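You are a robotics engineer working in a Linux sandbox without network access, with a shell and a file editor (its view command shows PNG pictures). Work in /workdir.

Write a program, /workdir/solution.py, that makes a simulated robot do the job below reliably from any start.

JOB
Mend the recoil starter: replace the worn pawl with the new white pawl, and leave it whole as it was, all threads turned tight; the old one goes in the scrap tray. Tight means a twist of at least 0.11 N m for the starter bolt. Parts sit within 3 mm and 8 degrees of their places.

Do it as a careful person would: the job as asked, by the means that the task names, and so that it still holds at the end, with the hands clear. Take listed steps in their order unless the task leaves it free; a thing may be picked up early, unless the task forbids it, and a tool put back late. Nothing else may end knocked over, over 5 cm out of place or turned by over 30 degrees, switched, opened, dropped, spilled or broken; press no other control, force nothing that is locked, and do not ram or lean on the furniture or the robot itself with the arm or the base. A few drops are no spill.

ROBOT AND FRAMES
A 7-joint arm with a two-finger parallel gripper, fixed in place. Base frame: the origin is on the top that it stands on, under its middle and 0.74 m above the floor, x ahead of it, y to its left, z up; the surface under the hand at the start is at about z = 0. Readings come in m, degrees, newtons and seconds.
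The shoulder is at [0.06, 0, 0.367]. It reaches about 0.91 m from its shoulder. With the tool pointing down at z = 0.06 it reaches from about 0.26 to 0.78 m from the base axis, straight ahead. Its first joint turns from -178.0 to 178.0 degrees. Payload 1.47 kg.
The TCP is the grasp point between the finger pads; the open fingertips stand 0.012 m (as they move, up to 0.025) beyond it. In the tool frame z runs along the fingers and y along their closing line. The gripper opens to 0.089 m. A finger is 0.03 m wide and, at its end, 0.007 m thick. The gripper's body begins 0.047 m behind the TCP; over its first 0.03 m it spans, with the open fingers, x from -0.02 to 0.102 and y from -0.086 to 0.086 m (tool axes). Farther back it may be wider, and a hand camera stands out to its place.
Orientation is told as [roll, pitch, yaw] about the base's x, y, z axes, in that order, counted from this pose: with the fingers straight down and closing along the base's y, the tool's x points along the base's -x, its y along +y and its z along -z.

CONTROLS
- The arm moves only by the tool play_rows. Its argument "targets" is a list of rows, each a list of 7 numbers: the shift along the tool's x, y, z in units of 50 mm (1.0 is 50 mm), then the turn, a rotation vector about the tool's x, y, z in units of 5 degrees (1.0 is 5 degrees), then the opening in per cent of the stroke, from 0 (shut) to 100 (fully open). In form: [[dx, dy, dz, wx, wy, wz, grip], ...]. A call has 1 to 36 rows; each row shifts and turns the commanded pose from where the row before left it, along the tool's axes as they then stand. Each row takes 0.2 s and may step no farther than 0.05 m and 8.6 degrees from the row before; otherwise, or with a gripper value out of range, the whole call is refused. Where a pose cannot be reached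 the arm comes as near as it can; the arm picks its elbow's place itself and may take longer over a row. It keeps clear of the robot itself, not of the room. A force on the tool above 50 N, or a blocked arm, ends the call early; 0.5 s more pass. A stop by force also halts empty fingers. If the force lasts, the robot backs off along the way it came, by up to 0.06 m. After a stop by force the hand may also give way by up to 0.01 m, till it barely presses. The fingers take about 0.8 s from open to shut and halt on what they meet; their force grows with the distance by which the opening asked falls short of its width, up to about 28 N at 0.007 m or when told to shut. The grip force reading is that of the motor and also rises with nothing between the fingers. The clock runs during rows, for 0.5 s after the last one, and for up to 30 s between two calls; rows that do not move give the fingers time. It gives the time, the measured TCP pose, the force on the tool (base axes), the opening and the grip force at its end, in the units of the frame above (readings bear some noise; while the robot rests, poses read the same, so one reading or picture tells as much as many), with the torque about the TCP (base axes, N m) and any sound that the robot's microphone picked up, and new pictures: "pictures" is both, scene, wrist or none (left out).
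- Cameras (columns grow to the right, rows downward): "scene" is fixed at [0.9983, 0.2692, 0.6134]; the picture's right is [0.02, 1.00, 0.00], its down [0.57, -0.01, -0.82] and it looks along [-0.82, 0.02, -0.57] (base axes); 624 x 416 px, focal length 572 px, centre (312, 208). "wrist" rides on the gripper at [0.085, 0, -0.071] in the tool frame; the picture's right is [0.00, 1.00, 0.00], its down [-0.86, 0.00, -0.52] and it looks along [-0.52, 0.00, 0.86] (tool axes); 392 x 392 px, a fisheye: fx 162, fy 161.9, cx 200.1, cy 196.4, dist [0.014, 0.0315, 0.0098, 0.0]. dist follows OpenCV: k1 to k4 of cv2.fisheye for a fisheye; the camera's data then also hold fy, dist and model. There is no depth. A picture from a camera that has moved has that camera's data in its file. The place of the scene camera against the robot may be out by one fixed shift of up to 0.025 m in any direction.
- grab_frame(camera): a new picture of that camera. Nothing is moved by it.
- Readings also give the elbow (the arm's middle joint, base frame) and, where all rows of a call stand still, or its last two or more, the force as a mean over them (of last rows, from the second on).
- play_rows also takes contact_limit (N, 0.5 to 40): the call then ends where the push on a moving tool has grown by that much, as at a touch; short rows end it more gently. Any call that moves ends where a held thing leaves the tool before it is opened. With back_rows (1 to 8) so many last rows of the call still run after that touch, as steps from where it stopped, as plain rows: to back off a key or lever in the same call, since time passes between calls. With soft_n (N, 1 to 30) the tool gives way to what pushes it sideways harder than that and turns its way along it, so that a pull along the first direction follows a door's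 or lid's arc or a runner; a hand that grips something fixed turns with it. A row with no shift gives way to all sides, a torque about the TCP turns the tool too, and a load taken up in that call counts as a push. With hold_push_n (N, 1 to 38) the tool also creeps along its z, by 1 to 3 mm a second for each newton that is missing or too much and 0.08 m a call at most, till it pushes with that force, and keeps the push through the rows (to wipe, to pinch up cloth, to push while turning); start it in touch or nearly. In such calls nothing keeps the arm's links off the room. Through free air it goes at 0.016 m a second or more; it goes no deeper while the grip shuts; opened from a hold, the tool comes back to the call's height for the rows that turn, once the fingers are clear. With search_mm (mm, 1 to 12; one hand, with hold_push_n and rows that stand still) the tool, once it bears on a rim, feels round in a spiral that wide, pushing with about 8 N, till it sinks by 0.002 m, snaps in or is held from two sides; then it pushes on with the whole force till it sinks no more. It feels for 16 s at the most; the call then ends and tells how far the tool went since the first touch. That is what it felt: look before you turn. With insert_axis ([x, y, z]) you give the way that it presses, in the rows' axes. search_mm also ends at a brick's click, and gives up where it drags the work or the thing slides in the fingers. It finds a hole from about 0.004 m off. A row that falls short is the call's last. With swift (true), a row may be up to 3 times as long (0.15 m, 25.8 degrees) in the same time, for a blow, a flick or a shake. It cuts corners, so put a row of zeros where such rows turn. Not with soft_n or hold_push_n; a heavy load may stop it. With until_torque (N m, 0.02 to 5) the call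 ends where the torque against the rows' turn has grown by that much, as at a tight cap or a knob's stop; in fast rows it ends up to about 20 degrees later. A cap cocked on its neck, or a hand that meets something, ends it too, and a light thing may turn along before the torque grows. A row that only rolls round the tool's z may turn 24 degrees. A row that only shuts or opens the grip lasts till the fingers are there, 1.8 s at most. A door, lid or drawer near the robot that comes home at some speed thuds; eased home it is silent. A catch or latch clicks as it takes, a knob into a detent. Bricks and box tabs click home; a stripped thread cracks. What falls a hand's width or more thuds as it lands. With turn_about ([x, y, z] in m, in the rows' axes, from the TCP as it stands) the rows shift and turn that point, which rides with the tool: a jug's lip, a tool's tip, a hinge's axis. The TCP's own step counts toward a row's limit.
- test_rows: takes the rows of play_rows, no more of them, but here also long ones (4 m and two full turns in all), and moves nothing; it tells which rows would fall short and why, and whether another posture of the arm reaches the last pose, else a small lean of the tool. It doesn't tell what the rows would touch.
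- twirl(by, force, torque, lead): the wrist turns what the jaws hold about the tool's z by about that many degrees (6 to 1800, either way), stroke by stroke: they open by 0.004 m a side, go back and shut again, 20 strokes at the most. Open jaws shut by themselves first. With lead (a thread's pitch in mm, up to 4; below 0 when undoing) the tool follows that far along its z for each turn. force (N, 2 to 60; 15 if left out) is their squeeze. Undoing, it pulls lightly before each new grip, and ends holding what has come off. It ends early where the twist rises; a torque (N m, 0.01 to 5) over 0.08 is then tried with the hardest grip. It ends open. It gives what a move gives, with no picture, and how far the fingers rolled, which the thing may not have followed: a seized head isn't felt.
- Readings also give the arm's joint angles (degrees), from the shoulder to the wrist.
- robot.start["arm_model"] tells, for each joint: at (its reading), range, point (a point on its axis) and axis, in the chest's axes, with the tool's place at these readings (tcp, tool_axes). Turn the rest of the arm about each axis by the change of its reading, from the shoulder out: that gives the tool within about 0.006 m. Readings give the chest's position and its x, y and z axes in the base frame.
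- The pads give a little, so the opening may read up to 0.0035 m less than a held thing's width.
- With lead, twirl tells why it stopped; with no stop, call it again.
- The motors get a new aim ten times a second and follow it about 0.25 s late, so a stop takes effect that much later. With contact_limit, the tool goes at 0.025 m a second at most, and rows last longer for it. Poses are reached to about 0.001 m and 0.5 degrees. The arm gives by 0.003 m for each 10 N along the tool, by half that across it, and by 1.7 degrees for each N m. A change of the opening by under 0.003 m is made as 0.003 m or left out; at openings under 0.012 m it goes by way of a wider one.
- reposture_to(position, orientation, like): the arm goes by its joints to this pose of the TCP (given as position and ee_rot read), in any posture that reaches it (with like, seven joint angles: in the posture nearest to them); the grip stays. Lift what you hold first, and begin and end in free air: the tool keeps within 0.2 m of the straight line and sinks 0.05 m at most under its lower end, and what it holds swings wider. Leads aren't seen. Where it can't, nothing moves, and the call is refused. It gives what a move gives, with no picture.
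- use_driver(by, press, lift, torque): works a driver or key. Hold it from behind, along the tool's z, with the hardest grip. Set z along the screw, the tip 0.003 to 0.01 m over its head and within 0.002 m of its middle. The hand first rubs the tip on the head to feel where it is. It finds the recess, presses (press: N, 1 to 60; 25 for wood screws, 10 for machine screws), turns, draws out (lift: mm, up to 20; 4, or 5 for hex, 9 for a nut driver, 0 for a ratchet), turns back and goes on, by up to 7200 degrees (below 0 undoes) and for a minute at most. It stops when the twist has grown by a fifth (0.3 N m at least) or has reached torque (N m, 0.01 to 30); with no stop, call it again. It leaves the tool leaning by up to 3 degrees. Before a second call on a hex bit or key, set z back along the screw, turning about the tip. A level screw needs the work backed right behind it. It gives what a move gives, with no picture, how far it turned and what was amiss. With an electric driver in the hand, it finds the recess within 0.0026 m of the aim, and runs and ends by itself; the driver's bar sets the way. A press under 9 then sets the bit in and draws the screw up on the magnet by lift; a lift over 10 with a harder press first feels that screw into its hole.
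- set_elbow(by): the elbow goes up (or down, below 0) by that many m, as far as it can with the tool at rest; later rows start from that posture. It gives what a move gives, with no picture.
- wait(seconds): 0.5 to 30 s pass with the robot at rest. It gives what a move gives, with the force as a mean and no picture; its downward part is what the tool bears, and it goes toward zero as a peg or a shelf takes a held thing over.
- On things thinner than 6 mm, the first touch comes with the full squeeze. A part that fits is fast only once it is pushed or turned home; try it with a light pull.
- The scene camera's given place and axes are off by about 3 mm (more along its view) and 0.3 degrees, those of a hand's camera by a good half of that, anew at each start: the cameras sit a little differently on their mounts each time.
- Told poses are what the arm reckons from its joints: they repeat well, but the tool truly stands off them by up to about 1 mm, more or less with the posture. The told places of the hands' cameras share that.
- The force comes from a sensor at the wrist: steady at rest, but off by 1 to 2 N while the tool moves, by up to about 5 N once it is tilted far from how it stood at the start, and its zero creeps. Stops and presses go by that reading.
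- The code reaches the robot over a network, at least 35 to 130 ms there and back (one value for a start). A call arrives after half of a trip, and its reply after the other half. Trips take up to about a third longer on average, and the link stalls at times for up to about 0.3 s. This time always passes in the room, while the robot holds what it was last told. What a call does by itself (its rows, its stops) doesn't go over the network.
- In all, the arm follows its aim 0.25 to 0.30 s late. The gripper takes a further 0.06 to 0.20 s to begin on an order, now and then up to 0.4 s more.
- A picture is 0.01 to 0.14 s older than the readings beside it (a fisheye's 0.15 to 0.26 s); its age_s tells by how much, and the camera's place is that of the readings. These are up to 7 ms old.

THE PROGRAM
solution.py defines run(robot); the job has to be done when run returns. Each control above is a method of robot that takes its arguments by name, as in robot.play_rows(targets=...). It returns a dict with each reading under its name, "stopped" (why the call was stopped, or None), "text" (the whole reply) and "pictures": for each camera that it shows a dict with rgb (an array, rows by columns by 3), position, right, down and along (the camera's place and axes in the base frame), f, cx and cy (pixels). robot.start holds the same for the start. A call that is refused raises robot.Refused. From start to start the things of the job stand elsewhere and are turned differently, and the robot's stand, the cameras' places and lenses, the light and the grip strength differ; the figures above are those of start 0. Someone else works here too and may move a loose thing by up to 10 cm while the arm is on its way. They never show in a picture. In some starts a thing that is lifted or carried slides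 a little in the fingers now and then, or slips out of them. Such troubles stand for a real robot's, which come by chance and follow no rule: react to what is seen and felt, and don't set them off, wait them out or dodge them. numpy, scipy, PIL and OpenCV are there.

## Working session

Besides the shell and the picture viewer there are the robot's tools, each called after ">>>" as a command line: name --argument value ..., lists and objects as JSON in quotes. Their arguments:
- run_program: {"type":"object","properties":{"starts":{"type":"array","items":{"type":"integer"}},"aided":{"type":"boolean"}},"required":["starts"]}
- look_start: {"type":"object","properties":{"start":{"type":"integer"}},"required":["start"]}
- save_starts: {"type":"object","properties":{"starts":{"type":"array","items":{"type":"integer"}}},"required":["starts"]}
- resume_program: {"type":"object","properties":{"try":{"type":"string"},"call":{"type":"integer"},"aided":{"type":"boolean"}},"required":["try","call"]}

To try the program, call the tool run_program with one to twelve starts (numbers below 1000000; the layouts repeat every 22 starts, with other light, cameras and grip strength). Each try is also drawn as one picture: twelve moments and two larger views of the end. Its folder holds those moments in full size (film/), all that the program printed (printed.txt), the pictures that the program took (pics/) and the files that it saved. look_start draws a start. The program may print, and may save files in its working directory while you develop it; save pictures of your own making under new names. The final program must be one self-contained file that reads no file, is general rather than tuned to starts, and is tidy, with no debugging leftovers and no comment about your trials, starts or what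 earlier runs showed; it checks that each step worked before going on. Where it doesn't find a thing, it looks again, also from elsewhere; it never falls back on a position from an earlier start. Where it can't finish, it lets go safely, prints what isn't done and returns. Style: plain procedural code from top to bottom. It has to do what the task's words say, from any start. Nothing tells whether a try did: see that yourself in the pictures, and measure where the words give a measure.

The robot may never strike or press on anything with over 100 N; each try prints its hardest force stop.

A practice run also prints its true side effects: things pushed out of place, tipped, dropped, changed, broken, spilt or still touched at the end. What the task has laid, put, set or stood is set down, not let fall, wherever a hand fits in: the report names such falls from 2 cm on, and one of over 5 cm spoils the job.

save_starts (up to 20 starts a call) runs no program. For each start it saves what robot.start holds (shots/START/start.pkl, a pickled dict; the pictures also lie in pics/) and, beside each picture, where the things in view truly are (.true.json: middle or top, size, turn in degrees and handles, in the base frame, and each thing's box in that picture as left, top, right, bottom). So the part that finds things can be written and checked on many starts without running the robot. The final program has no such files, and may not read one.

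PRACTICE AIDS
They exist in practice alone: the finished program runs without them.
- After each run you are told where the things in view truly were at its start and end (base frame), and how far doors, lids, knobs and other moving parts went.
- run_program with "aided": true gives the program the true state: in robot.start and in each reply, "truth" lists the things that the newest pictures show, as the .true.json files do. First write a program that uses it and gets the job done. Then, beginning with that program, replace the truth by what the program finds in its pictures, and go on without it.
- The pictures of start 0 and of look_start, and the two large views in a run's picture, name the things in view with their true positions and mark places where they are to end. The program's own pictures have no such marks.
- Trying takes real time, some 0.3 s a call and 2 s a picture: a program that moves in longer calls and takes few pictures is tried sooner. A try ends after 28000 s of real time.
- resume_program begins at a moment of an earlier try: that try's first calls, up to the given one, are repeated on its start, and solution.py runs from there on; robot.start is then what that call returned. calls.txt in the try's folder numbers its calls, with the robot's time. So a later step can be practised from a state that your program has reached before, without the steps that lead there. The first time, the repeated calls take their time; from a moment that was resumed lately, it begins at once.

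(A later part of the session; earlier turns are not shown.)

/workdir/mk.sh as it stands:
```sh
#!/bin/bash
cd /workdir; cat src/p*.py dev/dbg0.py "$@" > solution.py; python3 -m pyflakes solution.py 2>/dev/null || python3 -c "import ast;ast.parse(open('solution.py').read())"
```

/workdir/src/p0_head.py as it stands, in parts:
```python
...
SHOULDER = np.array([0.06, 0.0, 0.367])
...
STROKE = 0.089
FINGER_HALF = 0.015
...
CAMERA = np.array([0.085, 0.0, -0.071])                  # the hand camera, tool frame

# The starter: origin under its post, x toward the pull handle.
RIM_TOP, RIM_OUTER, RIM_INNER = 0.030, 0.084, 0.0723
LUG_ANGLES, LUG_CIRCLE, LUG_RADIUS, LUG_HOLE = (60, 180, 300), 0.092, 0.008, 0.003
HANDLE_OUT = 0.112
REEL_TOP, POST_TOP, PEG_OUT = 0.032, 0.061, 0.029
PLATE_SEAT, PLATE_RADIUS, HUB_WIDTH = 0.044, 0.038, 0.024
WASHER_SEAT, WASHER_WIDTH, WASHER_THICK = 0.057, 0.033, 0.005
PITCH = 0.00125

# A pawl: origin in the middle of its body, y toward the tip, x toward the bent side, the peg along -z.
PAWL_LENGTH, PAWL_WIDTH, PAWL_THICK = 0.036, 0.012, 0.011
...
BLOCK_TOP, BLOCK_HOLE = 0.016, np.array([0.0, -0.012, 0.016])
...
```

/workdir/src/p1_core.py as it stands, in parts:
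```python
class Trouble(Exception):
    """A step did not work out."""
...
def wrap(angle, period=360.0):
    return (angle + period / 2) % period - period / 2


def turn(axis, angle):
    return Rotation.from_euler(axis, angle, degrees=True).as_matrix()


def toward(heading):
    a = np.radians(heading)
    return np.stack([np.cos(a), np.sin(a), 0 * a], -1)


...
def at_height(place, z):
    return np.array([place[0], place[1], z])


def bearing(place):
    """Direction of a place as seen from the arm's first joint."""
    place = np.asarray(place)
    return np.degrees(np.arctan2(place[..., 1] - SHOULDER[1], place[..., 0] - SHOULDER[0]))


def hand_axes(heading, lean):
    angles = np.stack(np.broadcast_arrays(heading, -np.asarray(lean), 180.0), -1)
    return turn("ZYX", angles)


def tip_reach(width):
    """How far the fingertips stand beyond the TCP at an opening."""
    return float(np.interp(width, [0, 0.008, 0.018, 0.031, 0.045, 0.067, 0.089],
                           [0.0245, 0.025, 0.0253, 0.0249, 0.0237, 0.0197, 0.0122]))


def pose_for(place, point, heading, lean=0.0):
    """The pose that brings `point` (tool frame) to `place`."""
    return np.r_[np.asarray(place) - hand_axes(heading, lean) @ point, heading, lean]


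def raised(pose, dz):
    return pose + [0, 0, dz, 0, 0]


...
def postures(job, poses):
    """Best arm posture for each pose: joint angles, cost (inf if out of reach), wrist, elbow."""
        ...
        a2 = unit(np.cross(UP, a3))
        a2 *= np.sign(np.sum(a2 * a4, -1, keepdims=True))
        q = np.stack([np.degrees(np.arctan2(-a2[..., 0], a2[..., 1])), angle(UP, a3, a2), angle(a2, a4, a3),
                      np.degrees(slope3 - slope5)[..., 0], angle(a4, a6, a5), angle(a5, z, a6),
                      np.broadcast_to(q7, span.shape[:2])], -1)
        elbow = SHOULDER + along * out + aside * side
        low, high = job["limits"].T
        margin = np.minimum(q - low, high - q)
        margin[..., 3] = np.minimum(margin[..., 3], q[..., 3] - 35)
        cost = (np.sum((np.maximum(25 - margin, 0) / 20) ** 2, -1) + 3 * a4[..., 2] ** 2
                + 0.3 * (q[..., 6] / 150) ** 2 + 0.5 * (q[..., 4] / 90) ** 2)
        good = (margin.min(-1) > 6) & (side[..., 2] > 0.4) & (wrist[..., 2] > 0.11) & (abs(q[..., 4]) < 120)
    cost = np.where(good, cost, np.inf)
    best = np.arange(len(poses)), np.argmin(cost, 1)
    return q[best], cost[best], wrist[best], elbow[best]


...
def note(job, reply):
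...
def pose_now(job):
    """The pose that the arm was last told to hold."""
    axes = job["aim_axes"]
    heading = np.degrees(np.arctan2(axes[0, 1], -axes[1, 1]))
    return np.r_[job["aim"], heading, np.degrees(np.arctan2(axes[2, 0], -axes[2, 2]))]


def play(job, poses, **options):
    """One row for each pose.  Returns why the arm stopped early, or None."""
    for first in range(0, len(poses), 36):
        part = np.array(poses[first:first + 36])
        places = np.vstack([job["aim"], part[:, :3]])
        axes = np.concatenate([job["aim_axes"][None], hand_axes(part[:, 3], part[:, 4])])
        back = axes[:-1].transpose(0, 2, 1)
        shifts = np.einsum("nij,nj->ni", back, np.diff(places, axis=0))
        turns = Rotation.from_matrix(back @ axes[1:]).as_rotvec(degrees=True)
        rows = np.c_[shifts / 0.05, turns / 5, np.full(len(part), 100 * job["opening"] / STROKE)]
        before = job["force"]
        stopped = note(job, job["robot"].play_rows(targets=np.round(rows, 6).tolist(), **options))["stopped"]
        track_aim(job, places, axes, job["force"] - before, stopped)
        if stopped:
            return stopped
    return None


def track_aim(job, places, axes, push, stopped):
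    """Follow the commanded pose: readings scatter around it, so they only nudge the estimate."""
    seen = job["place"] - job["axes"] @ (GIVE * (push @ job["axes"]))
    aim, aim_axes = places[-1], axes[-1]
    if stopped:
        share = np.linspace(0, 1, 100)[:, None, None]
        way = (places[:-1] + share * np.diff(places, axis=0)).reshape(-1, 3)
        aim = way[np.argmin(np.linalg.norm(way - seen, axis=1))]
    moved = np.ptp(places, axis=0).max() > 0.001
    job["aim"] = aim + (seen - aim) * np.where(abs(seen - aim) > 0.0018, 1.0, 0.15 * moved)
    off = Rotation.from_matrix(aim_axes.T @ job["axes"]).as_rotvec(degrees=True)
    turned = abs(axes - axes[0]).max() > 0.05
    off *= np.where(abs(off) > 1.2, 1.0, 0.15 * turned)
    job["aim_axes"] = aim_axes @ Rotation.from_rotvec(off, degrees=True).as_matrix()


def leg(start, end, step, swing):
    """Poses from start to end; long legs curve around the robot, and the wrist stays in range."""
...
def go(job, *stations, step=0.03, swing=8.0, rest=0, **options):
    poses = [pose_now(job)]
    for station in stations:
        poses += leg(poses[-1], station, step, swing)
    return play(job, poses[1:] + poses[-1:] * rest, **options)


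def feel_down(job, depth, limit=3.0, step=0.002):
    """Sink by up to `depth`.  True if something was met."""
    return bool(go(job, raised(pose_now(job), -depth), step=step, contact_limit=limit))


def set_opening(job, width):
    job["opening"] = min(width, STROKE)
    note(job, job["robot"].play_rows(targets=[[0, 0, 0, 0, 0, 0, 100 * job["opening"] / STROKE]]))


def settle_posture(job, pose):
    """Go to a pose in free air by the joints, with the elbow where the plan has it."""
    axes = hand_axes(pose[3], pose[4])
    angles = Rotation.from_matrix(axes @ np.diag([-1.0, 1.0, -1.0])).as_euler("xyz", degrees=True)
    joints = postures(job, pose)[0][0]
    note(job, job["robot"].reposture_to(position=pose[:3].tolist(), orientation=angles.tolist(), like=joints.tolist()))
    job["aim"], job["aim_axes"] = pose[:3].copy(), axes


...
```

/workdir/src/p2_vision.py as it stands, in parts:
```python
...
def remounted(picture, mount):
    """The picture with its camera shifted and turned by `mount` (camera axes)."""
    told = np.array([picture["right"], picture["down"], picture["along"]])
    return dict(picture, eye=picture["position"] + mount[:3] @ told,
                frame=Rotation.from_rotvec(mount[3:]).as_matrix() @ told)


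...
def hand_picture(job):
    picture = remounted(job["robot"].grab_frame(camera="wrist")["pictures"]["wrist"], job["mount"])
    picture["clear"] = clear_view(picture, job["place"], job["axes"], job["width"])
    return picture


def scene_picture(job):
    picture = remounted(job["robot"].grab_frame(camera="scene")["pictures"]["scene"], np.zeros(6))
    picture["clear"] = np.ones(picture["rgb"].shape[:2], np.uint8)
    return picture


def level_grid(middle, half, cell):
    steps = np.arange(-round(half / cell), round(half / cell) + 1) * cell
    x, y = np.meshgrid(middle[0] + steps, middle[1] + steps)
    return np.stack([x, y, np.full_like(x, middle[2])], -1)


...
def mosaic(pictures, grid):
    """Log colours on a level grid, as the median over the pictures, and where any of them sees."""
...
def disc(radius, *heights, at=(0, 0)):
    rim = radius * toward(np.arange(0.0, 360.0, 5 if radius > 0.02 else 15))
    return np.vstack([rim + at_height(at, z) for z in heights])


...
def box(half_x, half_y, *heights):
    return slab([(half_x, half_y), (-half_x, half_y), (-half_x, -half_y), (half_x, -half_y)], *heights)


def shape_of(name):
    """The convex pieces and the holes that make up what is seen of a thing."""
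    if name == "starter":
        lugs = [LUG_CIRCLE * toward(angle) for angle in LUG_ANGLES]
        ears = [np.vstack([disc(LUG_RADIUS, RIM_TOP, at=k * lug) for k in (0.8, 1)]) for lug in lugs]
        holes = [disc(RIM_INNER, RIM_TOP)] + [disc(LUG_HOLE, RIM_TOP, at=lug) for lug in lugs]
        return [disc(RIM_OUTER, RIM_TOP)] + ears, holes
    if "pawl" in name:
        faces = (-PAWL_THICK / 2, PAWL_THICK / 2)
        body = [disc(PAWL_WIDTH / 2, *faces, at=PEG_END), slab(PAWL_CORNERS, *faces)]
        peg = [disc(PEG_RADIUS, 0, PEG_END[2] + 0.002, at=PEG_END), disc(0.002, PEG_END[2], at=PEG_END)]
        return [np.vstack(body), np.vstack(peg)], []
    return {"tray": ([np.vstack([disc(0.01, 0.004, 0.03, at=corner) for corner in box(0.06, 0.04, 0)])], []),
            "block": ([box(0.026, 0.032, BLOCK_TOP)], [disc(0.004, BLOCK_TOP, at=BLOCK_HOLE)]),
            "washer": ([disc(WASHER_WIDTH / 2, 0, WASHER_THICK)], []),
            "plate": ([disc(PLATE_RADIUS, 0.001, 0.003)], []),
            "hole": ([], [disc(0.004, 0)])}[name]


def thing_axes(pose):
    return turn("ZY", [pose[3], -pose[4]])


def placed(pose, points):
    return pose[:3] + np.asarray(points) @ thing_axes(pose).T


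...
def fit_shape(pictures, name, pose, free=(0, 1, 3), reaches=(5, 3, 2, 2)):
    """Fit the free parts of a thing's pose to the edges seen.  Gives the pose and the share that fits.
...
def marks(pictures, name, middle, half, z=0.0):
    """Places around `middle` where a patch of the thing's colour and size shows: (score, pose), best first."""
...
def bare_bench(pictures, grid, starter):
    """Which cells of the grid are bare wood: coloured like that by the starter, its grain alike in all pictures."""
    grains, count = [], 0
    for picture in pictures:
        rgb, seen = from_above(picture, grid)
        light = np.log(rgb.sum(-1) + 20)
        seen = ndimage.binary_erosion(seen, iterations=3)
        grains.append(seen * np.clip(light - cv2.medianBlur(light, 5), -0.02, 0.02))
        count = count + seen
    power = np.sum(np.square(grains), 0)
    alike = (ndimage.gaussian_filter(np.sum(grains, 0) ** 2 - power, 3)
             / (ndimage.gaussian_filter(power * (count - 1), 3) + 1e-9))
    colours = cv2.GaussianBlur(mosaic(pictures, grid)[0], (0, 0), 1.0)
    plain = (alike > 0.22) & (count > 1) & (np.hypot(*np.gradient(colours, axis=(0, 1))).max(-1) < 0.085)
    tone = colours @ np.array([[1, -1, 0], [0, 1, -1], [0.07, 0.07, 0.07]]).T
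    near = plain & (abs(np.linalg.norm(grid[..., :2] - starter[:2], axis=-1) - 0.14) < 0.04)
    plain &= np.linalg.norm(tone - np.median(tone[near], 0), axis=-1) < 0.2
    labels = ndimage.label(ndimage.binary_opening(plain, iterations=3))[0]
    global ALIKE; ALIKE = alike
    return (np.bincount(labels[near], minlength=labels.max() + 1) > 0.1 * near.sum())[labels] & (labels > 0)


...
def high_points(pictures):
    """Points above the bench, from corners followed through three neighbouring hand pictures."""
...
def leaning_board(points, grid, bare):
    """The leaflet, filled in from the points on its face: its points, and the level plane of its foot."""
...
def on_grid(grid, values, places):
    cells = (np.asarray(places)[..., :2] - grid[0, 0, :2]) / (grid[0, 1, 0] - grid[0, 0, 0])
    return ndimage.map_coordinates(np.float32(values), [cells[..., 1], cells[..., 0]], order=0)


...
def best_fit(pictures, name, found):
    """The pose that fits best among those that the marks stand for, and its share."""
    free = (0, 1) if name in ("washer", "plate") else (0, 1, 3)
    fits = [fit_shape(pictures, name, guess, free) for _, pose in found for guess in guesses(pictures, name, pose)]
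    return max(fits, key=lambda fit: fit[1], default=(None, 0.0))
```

View /tmp/a.png

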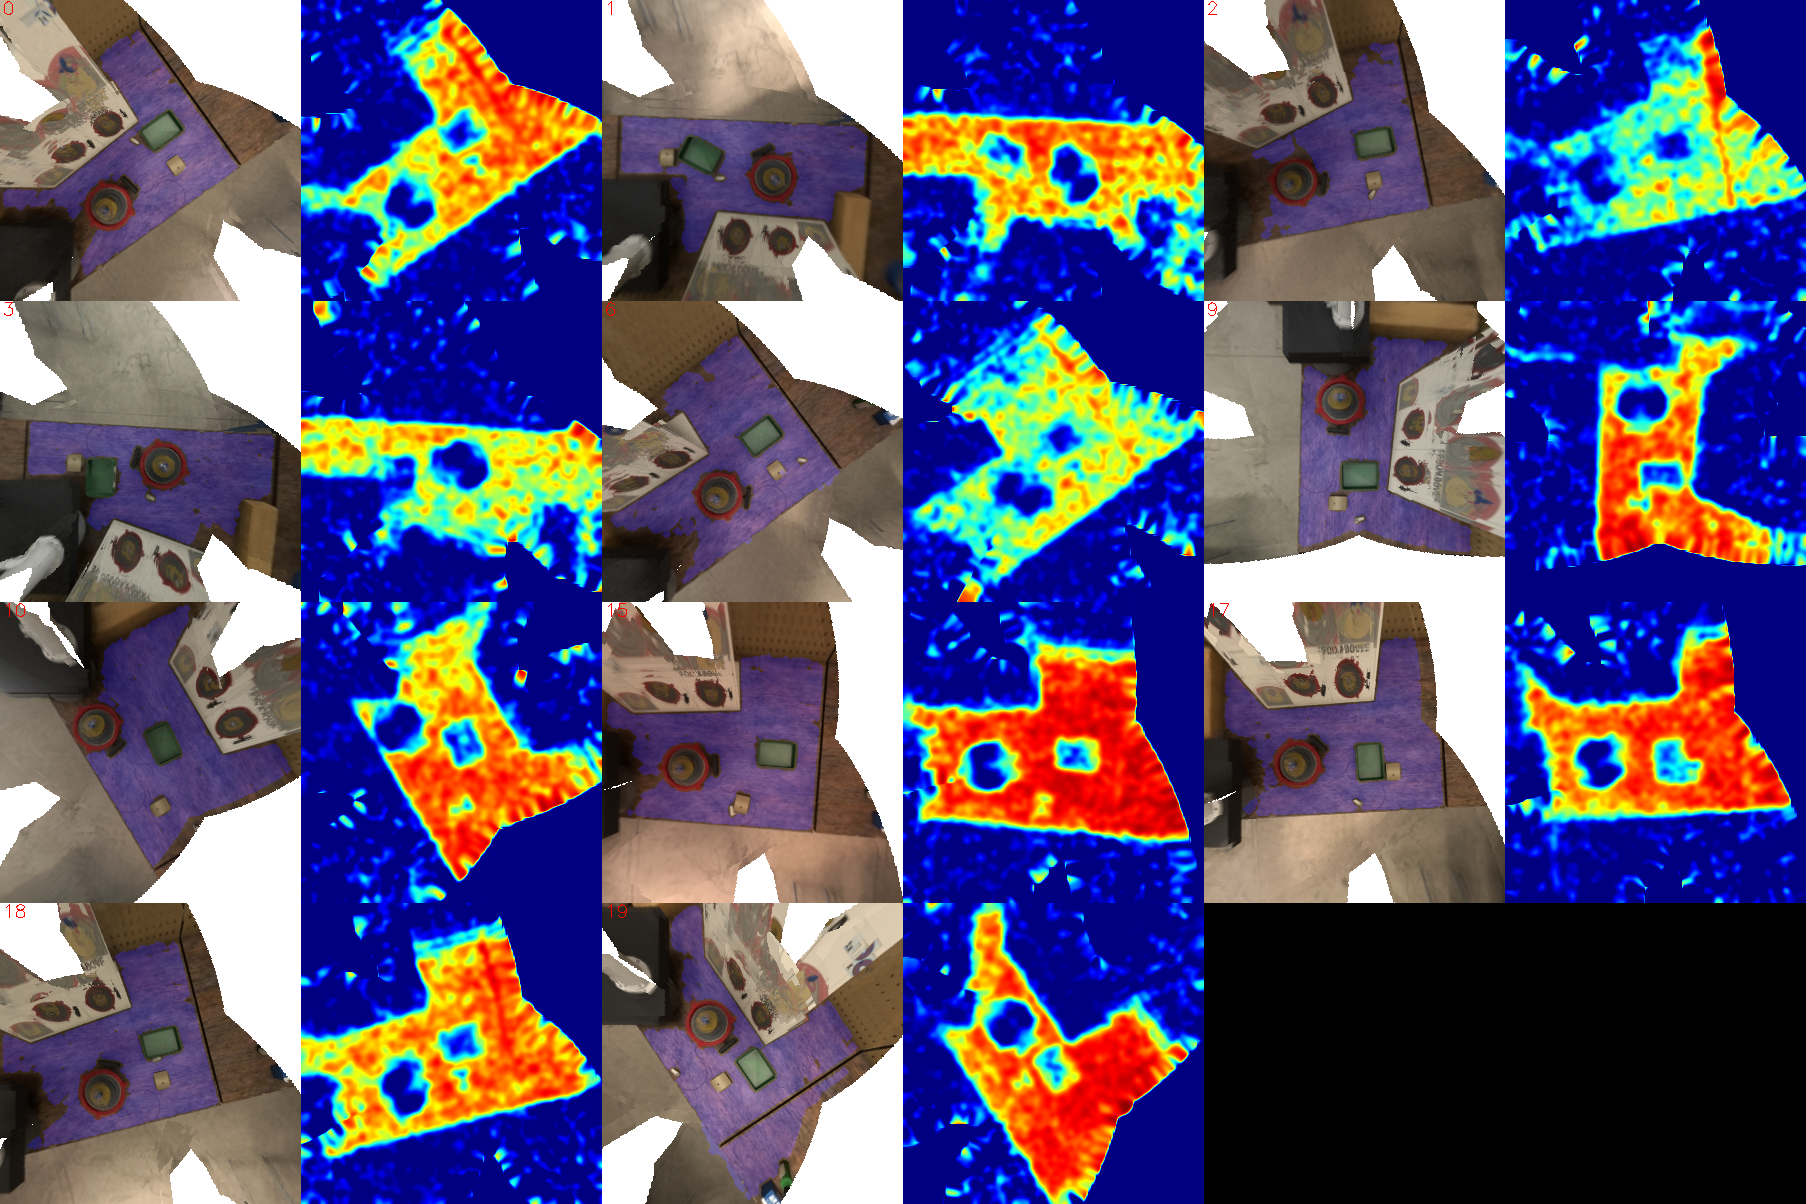

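```bash
cd /workdir && python3 - <<'E'
s=open('/workdir/src/p2_vision.py').read()
s=s.replace("    global ALIKE; ALIKE = alike\n","")
s=s.replace("light = np.log(rgb.sum(-1) + 20)","light = cv2.GaussianBlur(np.log(rgb.sum(-1) + 20), (0, 0), 0.6)")
s=s.replace('''    plain = (alike > 0.22) & (count > 1) & (np.hypot(*np.gradient(colours, axis=(0, 1))).max(-1) < 0.085)
''','''    near = abs(np.linalg.norm(grid[..., :2] - starter[:2], axis=-1) - 0.14) < 0.04
    plain = (alike > 0.45 * np.percentile(alike[near], 70)) & (count > 1)
    plain &= np.hypot(*np.gradient(colours, axis=(0, 1))).max(-1) < 0.085
    near &= plain
''').replace("    near = plain & (abs(np.linalg.norm(grid[..., :2] - starter[:2], axis=-1) - 0.14) < 0.04)\n","")
open('/workdir/src/p2_vision.py','w').write(s)

s=open('/workdir/src/p1_core.py').read()
s=s.replace('''margin[..., 3] = np.minimum(margin[..., 3], q[..., 3] - 35)''','''margin[..., 3] = np.minimum(margin[..., 3] + 6, q[..., 3] - 30)''')
s=s.replace('''(side[..., 2] > 0.4) & (wrist[..., 2] > 0.11) & (abs(q[..., 4]) < 120)''','''(side[..., 2] > 0.4) & (abs(a4[..., 2]) < 0.6) & (abs(q[..., 4]) < 110)''')
s=s.replace('''        before = job["force"]
        stopped = note''','''        if np.linalg.norm(turns[0]) > 8.5:
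            level_hand(job)
            return play(job, poses[first:], **options)
        before = job["force"]
        stopped = note''')
s=s.replace('''def track_aim''','''def level_hand(job):
    """Take out the sideways tilt that an arm at the end of its reach may be left with."""
    axes = hand_axes(*pose_now(job)[3:])
    tilt = Rotation.from_matrix(job["aim_axes"].T @ axes).as_rotvec(degrees=True)
    count = int(np.linalg.norm(tilt) / 8) + 1
    row = [0, 0, 0, *(tilt / count / 5).tolist(), 100 * job["opening"] / STROKE]
    note(job, job["robot"].play_rows(targets=[row] * count))
    job["aim_axes"] = axes


def track_aim''')
a=s.index('def settle_posture')
s=s[:a]+'''def spin(job, angle, pace=20.0, **options):
    """Roll the hand about the fingers, clockwise from above.  Returns why it stopped early, or None."""
    count = int(np.ceil(abs(angle) / pace))
    row = [0, 0, 0, 0, 0, angle / count / 5, 100 * job["opening"] / STROKE]
    stopped = note(job, job["robot"].play_rows(targets=[row] * count, **options))["stopped"]
    job["aim_axes"] = job["aim_axes"] @ turn("z", angle)
    short = Rotation.from_matrix(job["aim_axes"].T @ job["axes"]).as_rotvec(degrees=True)[2]
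    job["aim_axes"] = job["aim_axes"] @ turn("z", short * bool(stopped))
    return stopped


def raise_elbow(job):
    """The arm lets its elbow wander; bring it back up, the tool at rest."""
    missing = postures(job, pose_now(job))[3][0, 2] - job["reply"]["elbow"][2]
    if missing > 0.025:
        note(job, job["robot"].set_elbow(by=float(missing)))


def begin(robot):
    job = {"robot": robot, "opening": STROKE, "mount": np.zeros(6), "things": {}, "held": None,
           "limits": np.array(robot.start["arm_model"]["range"]),
           "fixed": np.vstack([edge_points(STAND, 0.02)] + [disc(0.03, z, at=STAND_POST)[::4] for z in (0.2, 0.3, 0.4)])}
    note(job, robot.start)
    job["aim"], job["aim_axes"] = job["place"], job["axes"]
    return job
'''
open('/workdir/src/p1_core.py','w').write(s)
s=open('/workdir/src/p0_head.py').read()
s=s.replace('''
# The starter:''','''STAND = np.array([(0.135, 0.21, 0.1), (-0.135, 0.21, 0.1), (-0.135, -0.13, 0.1), (0.135, -0.13, 0.1)])
STAND_POST = (-0.1, 0.165)
LOW_LEAN = 65.0                                          # the flattest that the hand comes down to the bench

# The starter:''')
s=s.replace("PITCH = 0.00125\n","BOLT_SEAT, BOLT_SHANK, BOLT_LENGTH, BOLT_FLATS, PITCH = 0.040, 0.024, 0.034, 0.014, 0.00125\n")
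open('/workdir/src/p0_head.py','w').write(s)
E
cat > src/p3_plan.py <<'E'


# ---------------------------------------------------------------- keeping clear

def edge_points(corners, spacing):
    """Points along the top outline of a convex piece."""
    hull = cv2.convexHull(np.float32(corners[:, :2]))[:, 0]
    hull = np.vstack([hull, hull[:1]])
    run = np.r_[0, np.cumsum(np.linalg.norm(np.diff(hull, axis=0), axis=1))]
    at = np.linspace(0, run[-1], int(run[-1] / spacing) + 4)
    return np.c_[np.interp(at, run, hull[:, 0]), np.interp(at, run, hull[:, 1]), np.full(len(at), corners[:, 2].max())]


def obstacles(job, without=()):
    """Points on all that the hand must not touch."""
    extras = {"starter": [box(0.013, 0.042, 0.03) + [HANDLE_OUT, 0, 0], disc(0.06, REEL_TOP), disc(0.044, 0.047),
                          disc(0.017, 0.062), disc(0.008, BOLT_SEAT + BOLT_LENGTH)],
              "block": [box(0.013, 0.016, BLOCK_TOP)], "plate": [disc(HUB_WIDTH / 2, 0.013)]}
    points = [job["fixed"]]
    for name, pose in job["things"].items():
        if name not in without:
            points += [edge_points(placed(pose, piece), 0.006) for piece in shape_of(name)[0] + extras.get(name, [])]
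    return np.vstack(points)


def clearance(job, poses, width, without=()):
    """For each pose, how far the hand and its load are from anything else."""
    tip, half = tip_reach(width), width / 2
    boxes = [((-FINGER_HALF, half, tip - 0.02), (FINGER_HALF, half + 0.008, tip)),
             ((-FINGER_HALF, half, tip - 0.05), (FINGER_HALF, half + 0.018, tip - 0.016)),
             ((-0.02, 0, -0.05), (0.02, half + 0.042, tip - 0.04)),
             ((-0.025, 0, -0.1), (0.03, 0.086, -0.047)),
             ((0, 0, -0.15), (0.105, 0.035, -0.047)),
             ((-0.045, 0, -0.3), (0.05, 0.06, -0.09))]
    if job["held"]:
        load = np.vstack(shape_of(job["held"][0])[0]) @ job["held"][2].T + job["held"][1]
        boxes.append((load.min(0) * [1, 0, 1], load.max(0)))
    low, high = np.array(boxes).transpose(1, 0, 2)
    points, gaps = obstacles(job, without), []
    for pose in np.atleast_2d(poses):
        own = (points - pose[:3]) @ hand_axes(*pose[3:])
        own[:, 1] = abs(own[:, 1])
        own = own[(abs(own[:, 0]) < 0.16) & (own[:, 1] < 0.14), None]
        outside = np.maximum(low - own, own - high)
        gap = np.linalg.norm(np.maximum(outside, 0), axis=-1) + np.minimum(outside.max(-1), 0)
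        gap[:, 3:6] -= 0.008
        gaps.append(gap.min(initial=0.05))
    return np.array(gaps)


def easiest(job, plans, width, without=(), extra=0.0):
    """Index of the plan (one pose or several) that is best in reach and clearest."""
    plans = np.array(plans).reshape(len(plans), -1, 5)
    _, cost, wrists, _ = postures(job, plans.reshape(-1, 5))
    cost, wrists = cost.reshape(plans.shape[:2]).sum(1) + extra, wrists.reshape(len(plans), -1, 1, 3)
    best, least = None, np.inf
    for index in np.argsort(cost):
        if cost[index] >= least:
            break
        gap = min(clearance(job, plans[index], width, without).min(),
                  np.linalg.norm(wrists[index] - job["fixed"], axis=-1).min() - 0.08)
        total = cost[index] + 6 * max(1 - gap / 0.012, 0) ** 2 + 20 * (gap < 0.001)
        if total < least:
            best, least = index, total
    if best is None:
        raise Trouble("a place is out of reach")
    return best


def travel(job, pose, without=()):
    """Up, across at the lowest clear height, and down to the pose."""
    start, ways = pose_now(job), []
    for z in np.arange(max(start[2], pose[2]), 0.37, 0.01):
        ends = [np.r_[end[:2], z, end[3:]] for end in (start, pose)]
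        ways.append((clearance(job, leg(*ends, 0.02, 8), job["width"], without).min(), ends))
        if ways[-1][0] > 0.01:
            break
    ends = max(ways, key=lambda way: way[0])[1]
    stations = [end for end, other in zip(ends, (start, pose)) if end[2] > other[2] + 0.001]
    stopped = go(job, *[station for station in stations for _ in range(2)], pose, rest=2)
    if stopped:
        raise Trouble("the arm was stopped on its way: " + stopped)
    raise_elbow(job)


def free_places(job, radius, spacing):
    """Places on the bare bench with that much room around them."""
    room = ndimage.distance_transform_edt(job["bare"]) * MAP_CELL
    stride = round(spacing / MAP_CELL)
    places = job["grid"][::stride, ::stride][room[::stride, ::stride] > radius]
    gaps = np.linalg.norm(places[:, None, :2] - obstacles(job)[:, :2], axis=-1).min(1)
    return places[gaps > radius]


def stances(place, leans=(0,)):
    """Headings all round, with leans, for working at a place."""
    return [(bearing(place) + heading, lean) for lean in leans for heading in range(-150, 151, 15)]


# ---------------------------------------------------------------- looking

def look_down_on(job, place, heading=None, height=0.17):
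    """A hand picture with the camera straight above a place."""
    heading = pose_now(job)[3] - bearing(job["aim"]) + bearing(place) if heading is None else heading
    poses = np.array([pose_for(at_height(place, height + more), CAMERA, *stance)
                      for more in (0, 0.04, 0.1) for stance in stances(place, (0, -15, -30, 15))])
    extra = abs(wrap(poses[:, 3] - heading)) / 120 + abs(poses[:, 4]) / 25 + 20 * poses[:, 2]
    travel(job, poses[easiest(job, poses, job["width"], extra=extra)])
    return hand_picture(job)


def on_bench(job, name, found):
    """The marks that lie on the bench and not within another thing."""
    def possible(pose):
        around = pose[:3] + disc(abs(shape_of(name)[0][0][:, :2]).max() + 0.03, 0)
        taken = any(cv2.pointPolygonTest(cv2.convexHull(np.float32(placed(place, shape_of(other)[0][0])[:, :2])),
                                         tuple(pose[:2]), True) > -0.002
                    for other, place in job["things"].items() if other in ("starter", "tray", "block") and other != name)
        return on_grid(job["grid"], job["bench"], around).mean() > 0.3 and not taken
    return [mark for mark in found if possible(mark[1])]


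def recognise(job, name, pictures, middle, half):
    """The pose of a thing on the bench near `middle`, or None."""
    found = on_bench(job, name, marks(pictures, name, middle, half, LYING.get(name, 0)))
    pose, share = best_fit(pictures, name, [mark for mark in found[:4] if mark[0] > SURE[name][0]])
    return pose if share > SURE[name][1] else None


def find(job, name, heading=None):
    """Look at a thing from above: where it last was, else wherever something like it shows."""
    height = {"starter": 0.21, "tray": 0.24}.get(name, 0.17)
    leads, tried = [job["things"][name]] if name in job["things"] else [], []
    for search in range(4):
        for lead in leads:
            if all(np.linalg.norm(lead[:2] - other[:2]) > 0.04 for other in tried) and in_reach(lead):
                tried.append(lead)
                for _ in range(3):
                    pose = recognise(job, name, [look_down_on(job, lead, heading, height)], lead, 0.14)
                    if pose is None:
                        break
                    job["things"][name] = pose
                    if np.linalg.norm(pose[:2] - lead[:2]) < 0.02:
                        return pose
                    lead = pose
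        views = job["survey"] if search == 0 and not tried else survey_pictures(job, job["middle"], (search - 1) * 25)
        found = [on_bench(job, name, marks(pictures, name, job["middle"], 0.55, LYING.get(name, 0)))[:2]
                 for pictures in (views, [scene_picture(job)])]
        leads = [pose for _, pose in sorted(found[0] + found[1], key=lambda mark: -mark[0])]
    raise Trouble(f"the {name} is not to be seen")


def in_reach(place):
    return 0.1 < np.linalg.norm(place[:2] - SHOULDER[:2]) < 0.87


def survey_pictures(job, middle, aside=0, shifts=((0, 0),)):
    """Hand pictures from high above the work, facing two ways."""
    facing = bearing(middle) + aside
    place = SHOULDER + toward(facing) * np.clip(np.linalg.norm(middle[:2] - SHOULDER[:2]), 0.35, 0.55)
    pictures = []
    for heading in sorted((facing - 45, facing + 45), key=lambda heading: abs(wrap(heading - pose_now(job)[3]))):
        for shift in shifts:
            travel(job, np.r_[place[:2] + shift, SURVEY_HEIGHT, heading, 0])
            pictures.append(hand_picture(job))
    return pictures


def first_look(job):
    """The rough middle of the work: between the starter and the tray."""
    go(job, np.r_[job["aim"][:2], max(job["aim"][2], SURVEY_HEIGHT), pose_now(job)[3], 0], rest=2)
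    raise_elbow(job)
    for facing in (90, 0, -90, None):
        pictures = [scene_picture(job), hand_picture(job)]
        best = [max([mark for picture in pictures for mark in marks([picture], name, SHOULDER, 0.75)],
                    key=lambda mark: mark[0], default=(0, None)) for name in ("starter", "tray")]
        if best[0][0] > SURE["starter"][0]:
            near = best[1][0] > SURE["tray"][0] and np.linalg.norm(best[1][1][:2] - best[0][1][:2]) < 0.55
            return (best[0][1] + best[int(near)][1])[:3] / 2
        if facing is not None:
            travel(job, np.r_[job["aim"], bearing(job["aim"]) + facing, 0])
    raise Trouble("the starter is not to be seen")


def survey(job):
    """Find the things, the free bench and the leaflet, and learn how the hand camera truly sits."""
    job["middle"] = first_look(job)
    pictures = survey_pictures(job, job["middle"], shifts=((0, 0), (0.05, 0), (0, 0.05)))
    starter, share = best_fit(pictures[-1:], "starter", marks(pictures[-3:], "starter", job["middle"], 0.4)[:1])
    if share < 0.3:
        raise Trouble("the starter is not to be seen")
    job["grid"] = level_grid(at_height(job["middle"], 0), 0.65, MAP_CELL)
    job["bare"] = bare_bench(pictures, job["grid"], starter)
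    high = np.vstack([high_points(pictures[:3]), high_points(pictures[3:])])
    board, job["leaflet"] = leaning_board(high, job["grid"], job["bare"])
    job["fixed"] = np.vstack([job["fixed"], board])
    unseen = ~mosaic(pictures, job["grid"])[1] & (job["grid"] @ job["leaflet"][:3] + job["leaflet"][3] < 0)
    job["bench"] = ndimage.binary_fill_holes(ndimage.binary_closing(job["bare"], iterations=8)) | unseen
    job["things"]["starter"] = starter
    views = []
    side = np.sign(wrap(pose_now(job)[3] - bearing(job["aim"])))
    for facing, z in ((120, 0.15), (40, 0.1), (-40, 0.15), (-120, 0.1)):
        place = SHOULDER + toward(bearing(starter)) * max(np.linalg.norm(starter[:2] - SHOULDER[:2]), 0.24)
        travel(job, np.r_[place[:2], z, bearing(starter) + side * facing, 0])
        views.append(hand_picture(job))
    starter = recognise(job, "starter", views, starter, 0.14)
    if starter is not None:
        starter, share = fit_shape(views, "starter", np.r_[starter, np.zeros(6)], (0, 1, 3, *range(5, 11)))
    if starter is None or share < 0.7:
        raise Trouble("the views of the starter do not agree")
    job["things"]["starter"], job["mount"] = starter[:5], starter[5:]
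    job["survey"] = [remounted(picture, job["mount"]) for picture in pictures]
    for name in ("tray", "block"):
        pose = recognise(job, name, job["survey"], job["middle"], 0.55)
        job["things"][name] = find(job, name) if pose is None else pose
E
python3 - <<'E'
s=open('/workdir/src/p0_head.py').read()
s=s.rstrip('\n')+'''
# The least contrast and the least share of fitting outline for a thing to count as seen.
SURE = {"starter": (0.4, 0.5), "tray": (0.22, 0.4), "block": (0.15, 0.6), "pawl": (0.4, 0.65),
        "washer": (0.3, 0.5), "plate": (0.2, 0.5), "worn pawl": (0.15, 0.5)}
LYING = {"pawl": 0.0057, "worn pawl": 0.0057}            # height of the origin of a thing that lies on the bench
SURVEY_HEIGHT, MAP_CELL = 0.31, 0.004


'''
open('/workdir/src/p0_head.py','w').write(s)
s=open('/workdir/src/p2_vision.py').read()
s=s.replace('''            "hole": ([]''','''            "bolt": ([disc(0.0105, BOLT_SHANK - 0.002, BOLT_SHANK), disc(0.008, BOLT_SHANK, BOLT_LENGTH),
                      disc(0.004, 0, BOLT_SHANK)], []),
            "hole": ([]''')
open('/workdir/src/p2_vision.py','w').write(s)
E
cat > src/p4_hands.py <<'E'


# ---------------------------------------------------------------- taking and putting

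def low_grip(place, heading, lean, width):
    """The pose that shuts the fingers on something at `place`, their lowest corner at its height."""
    side = -1 if lean >= 0 else 1
    ahead = -side * np.interp(abs(lean), [0, 20, 45, 65], [-FINGER_HALF, -0.006, 0, 0.0035])
    return pose_for(place + ahead * toward(heading), [side * FINGER_HALF, 0, tip_reach(width)], heading, lean)


def lowest_tip(job):
    """Height of the lowest corner of the fingers."""
    return job["place"][2] + tip_reach(job["width"]) * job["axes"][2, 2] - FINGER_HALF * abs(job["axes"][2, 0])


def shut_on(job, name, pose, width, slack=0.0025):
    """Shut the fingers, check that the thing is between them, and note how it sits in the hand."""
    set_opening(job, 0)
    if abs(job["width"] - width) > slack:
        raise Trouble(f"the {name} is not in the fingers")
    job["things"].pop(name, None)
    job["held"] = [name, (pose[:3] - job["place"]) @ job["axes"] * [1, 0, 1], job["axes"].T @ thing_axes(pose)]


def take_from_bench(job, name, pose, grip, width):
    """From just above: touch the bench with the fingertips, ease off, shut and lift."""
    go(job, raised(grip, 0.018))
    if not go(job, raised(grip, -0.005), step=0.003, contact_limit=3) or lowest_tip(job) > 0.003:
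        raise Trouble(f"the fingers do not come down beside the {name}")
    bench = lowest_tip(job)
    go(job, raised(pose_now(job), 0.001 + (tip_reach(job["width"]) - tip_reach(width)) * job["axes"][2, 2]))
    shut_on(job, name, raised(pose, bench), width)
    lift(job, 0.015)


def lift(job, height):
    width = job["width"]
    if go(job, raised(pose_now(job), height), step=0.006) or job["width"] < width - 0.004:
        raise Trouble(f"the {job['held'][0]} slipped from the fingers")


def carrying(job, place, heading, lean=0.0):
    """The pose that brings the held thing's origin to a place."""
    return pose_for(place[:3], job["held"][1], heading, lean)


def held_pose(job):
    _, point, axes = job["held"]
    axes = job["axes"] @ axes
    return np.r_[job["place"] + job["axes"] @ point, np.degrees(np.arctan2(-axes[0, 1], axes[1, 1])),
                 np.degrees(np.arctan2(axes[2, 0], axes[2, 2]))]


def let_go(job, rise=0.025, spare=0.012):
    """Open a little and rise.  Gives the pose in which the thing was left."""
    pose = held_pose(job)
    job["held"] = None
    set_opening(job, job["width"] + spare)
    go(job, raised(pose_now(job), rise), step=0.01)
    return pose


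def set_down(job, pose):
    """Lower the held thing till it touches, about at that pose of the hand, and let it go."""
    name = job["held"][0]
    travel(job, raised(pose, 0.01))
    if not feel_down(job, 0.018):
        raise Trouble(f"nothing bears the {name}")
    job["things"][name] = let_go(job)


# ---------------------------------------------------------------- turning the new pawl over

def choose_station(job):
    """A free place, and a heading along which the hand can lie low behind it."""
    starter, plane = job["things"]["starter"], job["leaflet"]
    options = [(place, bearing(place) + side * facing) for place in free_places(job, 0.04, 0.024)
               for side in (-1, 1) for facing in range(45, 136, 15)
               if 0.28 < np.linalg.norm(place[:2] - SHOULDER[:2]) < 0.66]
    options = [(place, heading) for place, heading in options
               if (place - 0.35 * toward(heading)) @ plane[:3] + plane[3] < -0.05]
    plans = [[low_grip(place + shift * toward(heading), heading, lean, PAWL_LENGTH)
              for shift, lean in ((-0.012, LOW_LEAN), (0.012, 0))] for place, heading in options]
    extra = [3 * np.linalg.norm(place[:2] - starter[:2]) for place, _ in options]
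    if not options:
        raise Trouble("there is no room to turn the pawl over")
    return options[easiest(job, plans, PAWL_LENGTH + 0.04, ("pawl",), extra)]


def pawl_grips(pawl):
    """Ways to take a lying pawl from above: (pose of the hand, width, how much less it is liked)."""
    grips, tip = [], toward(pawl[3] + 90)
    for lean in (0, -15, 15, -28, 28, 40):
        for facing in (0, 180):
            for shift in (0, -0.006, 0.006, -0.011, 0.011) if lean == 0 else (0,):
                place = at_height(pawl, 0) + shift * toward(pawl[3])
                grips.append((low_grip(place, pawl[3] + facing, lean, PAWL_LENGTH), PAWL_LENGTH,
                              abs(lean) / 30 + 60 * abs(shift)))
            if wrap(pawl[4] - 180) == 0 or lean == 0:
                place = at_height(pawl, 0) + (-0.004 if pawl[4] == 180 else 0.009) * tip
                grips.append((low_grip(place, pawl[3] + 90 + facing, lean, PAWL_WIDTH), PAWL_WIDTH, 1 + abs(lean) / 30))
    return grips


def best_pawl_grip(job, name, pawl):
    grips = pawl_grips(pawl)
    poses, widths, extra = (np.array(column) for column in zip(*grips))
    return grips[easiest(job, poses, widths + 0.012, (name,), extra)][:2]


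def take_pawl(job, pawl, grip, width):
    set_opening(job, width + 0.012)
    travel(job, raised(grip, 0.035))
    take_from_bench(job, "pawl", pawl, grip, width)


def flat_grip(pawl):
    """The grip with the hand lying low: by the middle to roll the pawl, by its top to fit it."""
    behind = PAWL_THICK / 2 if pawl[4] == 90 else 0
    return low_grip(at_height(pawl, 0) - behind * toward(pawl[3]), pawl[3], LOW_LEAN, PAWL_LENGTH)


def ready_pawl(job):
    """Get the new pawl onto its straight side, where the hand can take it with the peg pointing ahead."""
    for _ in range(8):
        pawl = find(job, "pawl", job["things"].get("pawl", [None] * 4)[3])
        place, heading = job["station"]
        if np.linalg.norm(pawl[:2] - place[:2]) > 0.018 or abs(wrap(pawl[3] - heading)) > 12:
            grip, width = best_pawl_grip(job, "pawl", pawl)
            take_pawl(job, pawl, grip, width)
            turns = np.array([0, -60, 60, -120, 120])
            poses = [carrying(job, at_height(place, pawl[2]), grip[3] + heading - pawl[3] + off, grip[4]) for off in turns]
            set_down(job, poses[easiest(job, poses, width + 0.012, extra=abs(turns) / 6)])
        elif pawl[4] != 90:
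            take_pawl(job, pawl, flat_grip(pawl), PAWL_LENGTH)
            set_down(job, carrying(job, at_height(place, 0.008), heading))
        else:
            return pawl
    raise Trouble("the new pawl does not come to lie right")
E
python3 - <<'E'
s=open('/workdir/src/p3_plan.py').read()
s=s.replace("clearance(job, plans[index], width, without)","clearance(job, plans[index], np.broadcast_to(width, len(plans))[index], without)")
open('/workdir/src/p3_plan.py','w').write(s)
E
cat > dev/dbg0.py <<'E'


# ---- debug harness
import functools, pickle, time, traceback
np.set_printoptions(suppress=True, linewidth=200, precision=4)
LOG = open('log.txt', 'w'); TRUTH = []
def say(*a): print(*a, file=LOG, flush=True)
def short(job, tag=''):
    r = job['reply']
    say('   ', tag, r['time'], r['position'], np.round(pose_now(job)[3:], 1), 'err', np.round((job['place'] - job['aim']) * 1000, 1), 'F', r['contact_force'], 'M', r['moment'][2], 'w', r['width'], 'q', np.round(r['joint angles']).astype(int).tolist(), (r['stopped'] or '')[:70])
class Spy:
    def __init__(s, r): s.r = r; s.start = r.start; s.Refused = r.Refused; s.n = 0
    def __getattr__(s, k):
        def f(**kw):
            r = getattr(s.r, k)(**kw); s.n += 1
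            if k == 'grab_frame' and r.get('truth'): TRUTH[:] = r['truth']
            return r
        return f
def tr(job, *names):
    job['robot'].grab_frame(camera='wrist')
    for t in TRUTH:
        if any(n in t['name'] for n in names): say('    T', t['name'], t.get('centre'), t['yaw'], t.get('tilt'), t.get('foot_top_z'))
def brief(v):
    if isinstance(v, (str, int, bool, type(None))): return str(v)
    if isinstance(v, float): return '%.4f' % v
    if isinstance(v, np.ndarray): return str(v) if v.size < 12 else '..'
    if isinstance(v, tuple): return '(' + ', '.join(brief(x) for x in v) + ')'
    return '.'
def trace(*names, state=False):
    def wrapit(name, fn):
        def g(*a, **k):
            if not state: say('#%d' % JOB[0]['robot'].n, name, *[brief(x) for x in a if not isinstance(x, dict)])
            r = fn(*a, **k)
            if state: short(JOB[0], '#%d ' % JOB[0]['robot'].n + name + str(list(k.values()) or ''))
            elif r is not None: say('   =', name, brief(r))
            return r
        return g
    for n in names:
        if n in globals(): globals()[n] = wrapit(n, globals()[n])
JOB = []
_begin = begin
def begin(robot):
    JOB[:] = [_begin(Spy(robot))]; return JOB[0]
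def save(job, tag):
    pickle.dump({k: v for k, v in job.items() if k not in ('robot', 'reply')}, open('job_%s.pkl' % tag, 'wb')); say('SAVED', tag, 'call', job['robot'].n)
trace('play', 'set_opening', 'spin', state=True)
trace('find', 'recognise', 'first_look', 'choose_station', 'take_from_bench', 'set_down', 'let_go', 'shut_on', 'sight', 'fit_in', 'see_held', 'see_seated')
E
cat > dev/e12.py <<'E'
_sd = set_down
def set_down(job, pose):
    tr(job, 'white'); _sd(job, pose); tr(job, 'white')
def run(robot):
    job = begin(robot)
    survey(job); say(job['things'], job['mount'])
    job['station'] = choose_station(job)
    pawl = ready_pawl(job); save(job, 'ready')
    take_pawl(job, pawl, flat_grip(pawl), PAWL_LENGTH); tr(job, 'white'); say(held_pose(job))
    P = pose_now(job); travel(job, np.r_[P[:2], 0.08, P[3], -25]); tr(job, 'white'); say(held_pose(job))
    job['robot'].grab_frame(camera='scene')
E
./mk.sh dev/e12.py
```

```text
(no output)
```

>>> run_program --starts '[0]' --aided true

```text
start 0: the program crashed; ended at 35 s after 23 calls; force stops 0; side effects: none; picture: runs/013_start0/film.png
truly, at the start (base frame, m): recoil starter middle [0.244, 0.237, 0.031], turned 45.0 degrees; white pawl middle [0.332, 0.476, 0.011], turned 60.0 degrees; guide plate middle [0.238, 0.231, 0.051], turned 45.0 degrees; brake washer middle [0.238, 0.231, 0.059], turned 45.0 degrees; starter bolt middle [0.238, 0.231, 0.057], turned 45.0 degrees; worn pawl middle [0.25, 0.26, 0.032], turned 45.0 degrees; scrap top [0.435, 0.513, 0.004], turned 36.0 degrees; pawl block middle [0.492, 0.382, 0.008], turned 36.0 degrees; scrap tray middle [0.435, 0.513, 0.015], turned 36.0 degrees; starter leaflet middle [0.118, 0.499, 0.133], turned 38.0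 degrees
truly, at the end (base frame, m): recoil starter middle [0.244, 0.237, 0.031], turned 45.0 degrees; white pawl middle [0.332, 0.476, 0.011], turned 60.0 degrees; guide plate middle [0.238, 0.231, 0.051], turned 45.0 degrees; brake washer middle [0.238, 0.231, 0.059], turned 45.0 degrees; starter bolt middle [0.238, 0.231, 0.057], turned 45.0 degrees; worn pawl middle [0.25, 0.26, 0.032], turned 45.0 degrees; scrap top [0.435, 0.513, 0.004], turned 36.0 degrees; starter leaflet middle [0.118, 0.499, 0.133], turned 38.0 degrees; pawl block middle [0.492, 0.382, 0.008], turned 36.0 degrees; scrap tray middle [0.435, 0.513, 0.015], turned 36.0 degrees
Traceback (most recent call last):
  File "solution.py", line 1030, in run
    survey(job); say(job['things'], job['mount'])
    ~~~~~~^^^^^
  File "solution.py", line 832, in survey
    raise Trouble("the views of the starter do not agree")
<run_path>.Trouble: the views of the starter do not agree
```

```bash
cd /workdir && cut -c1-210 runs/013_start0/log.txt
```

```text
#0 first_look
    #1 play 1.2 [0.4153, 0.3355, 0.3455] [179.9  -0. ] err [-0.1  0.1 -0.1] F [0.0, 0.0, 0.0] M 0.0 w 0.0889 q [36, 3, 7, 110, 0, 67, -136] 
   = first_look [0.346 0.372 0.   ]
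    #4 play 8.4 [0.3457, 0.372, 0.3106] [97.5 -0. ] err [-0.3  0.   0.5] F [0.1, 0.1, -0.1] M 0.01 w 0.0889 q [40, 1, 12, 119, 0, 60, -45] 
    #6 play 9.9 [0.3959, 0.3717, 0.3098] [97.4  0. ] err [-0.1 -0.3 -0.2] F [0.1, 0.0, -0.2] M 0.0 w 0.0889 q [38, 7, 10, 112, -2, 62, -48] 
    #8 play 11.6 [0.346, 0.422, 0.3097] [97.4  0. ] err [-0.   0.  -0.3] F [0.1, 0.1, -0.1] M 0.01 w 0.0889 q [43, 9, 14, 110, -3, 62, -40] 
    #10 play 15.1 [0.3464, 0.3728, 0.3095] [7.4 0. ] err [ 0.3  0.7 -0.4] F [0.1, 0.2, 0.2] M 0.02 w 0.0889 q [43, 1, 10, 119, 0, 60, 46] 
    #12 play 16.6 [0.3959, 0.3724, 0.3097] [7.4 0. ] err [-0.1  0.3 -0.3] F [0.0, -0.1, 0.0] M 0.01 w 0.0889 q [40, 7, 8, 112, -1, 62, 42] 
    #14 play 18.3 [0.3456, 0.4221, 0.3096] [7.4 0. ] err [-0.3  0.1 -0.3] F [0.2, 0.2, 0.1] M 0.0 w 0.0889 q [45, 9, 12, 110, -2, 62, 50] 
    #16 play 23.3 [0.2381, 0.2315, 0.1494] [-67.6  -0. ] err [-0.   0.1 -0.5] F [0.0, 0.1, 0.2] M 0.02 w 0.0889 q [39, -13, 15, 165, 7, 28, 115] 
    #18 play 27.2 [0.2378, 0.232, 0.0997] [12.4  0. ] err [-0.3  0.5 -0.3] F [0.1, 0.1, 0.3] M 0.01 w 0.0889 q [48, 1, 4, 165, 0, 14, 40] 
    #20 play 31.1 [0.238, 0.2318, 0.1494] [92.4  0. ] err [-0.1  0.4 -0.5] F [0.0, 0.0, 0.0] M 0.01 w 0.0889 q [62, -12, -10, 165, -5, 27, -37] 
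    #22 play 35.0 [0.2381, 0.2312, 0.1002] [172.4  -0. ] err [-0.  -0.1  0.2] F [0.1, 0.3, 0.1] M 0.01 w 0.0889 q [75, 1, -22, 165, 2, 14, -121] 
#23 recognise starter . [  0.2381   0.2314   0.     405.3371   0.    ] 0.1400
```

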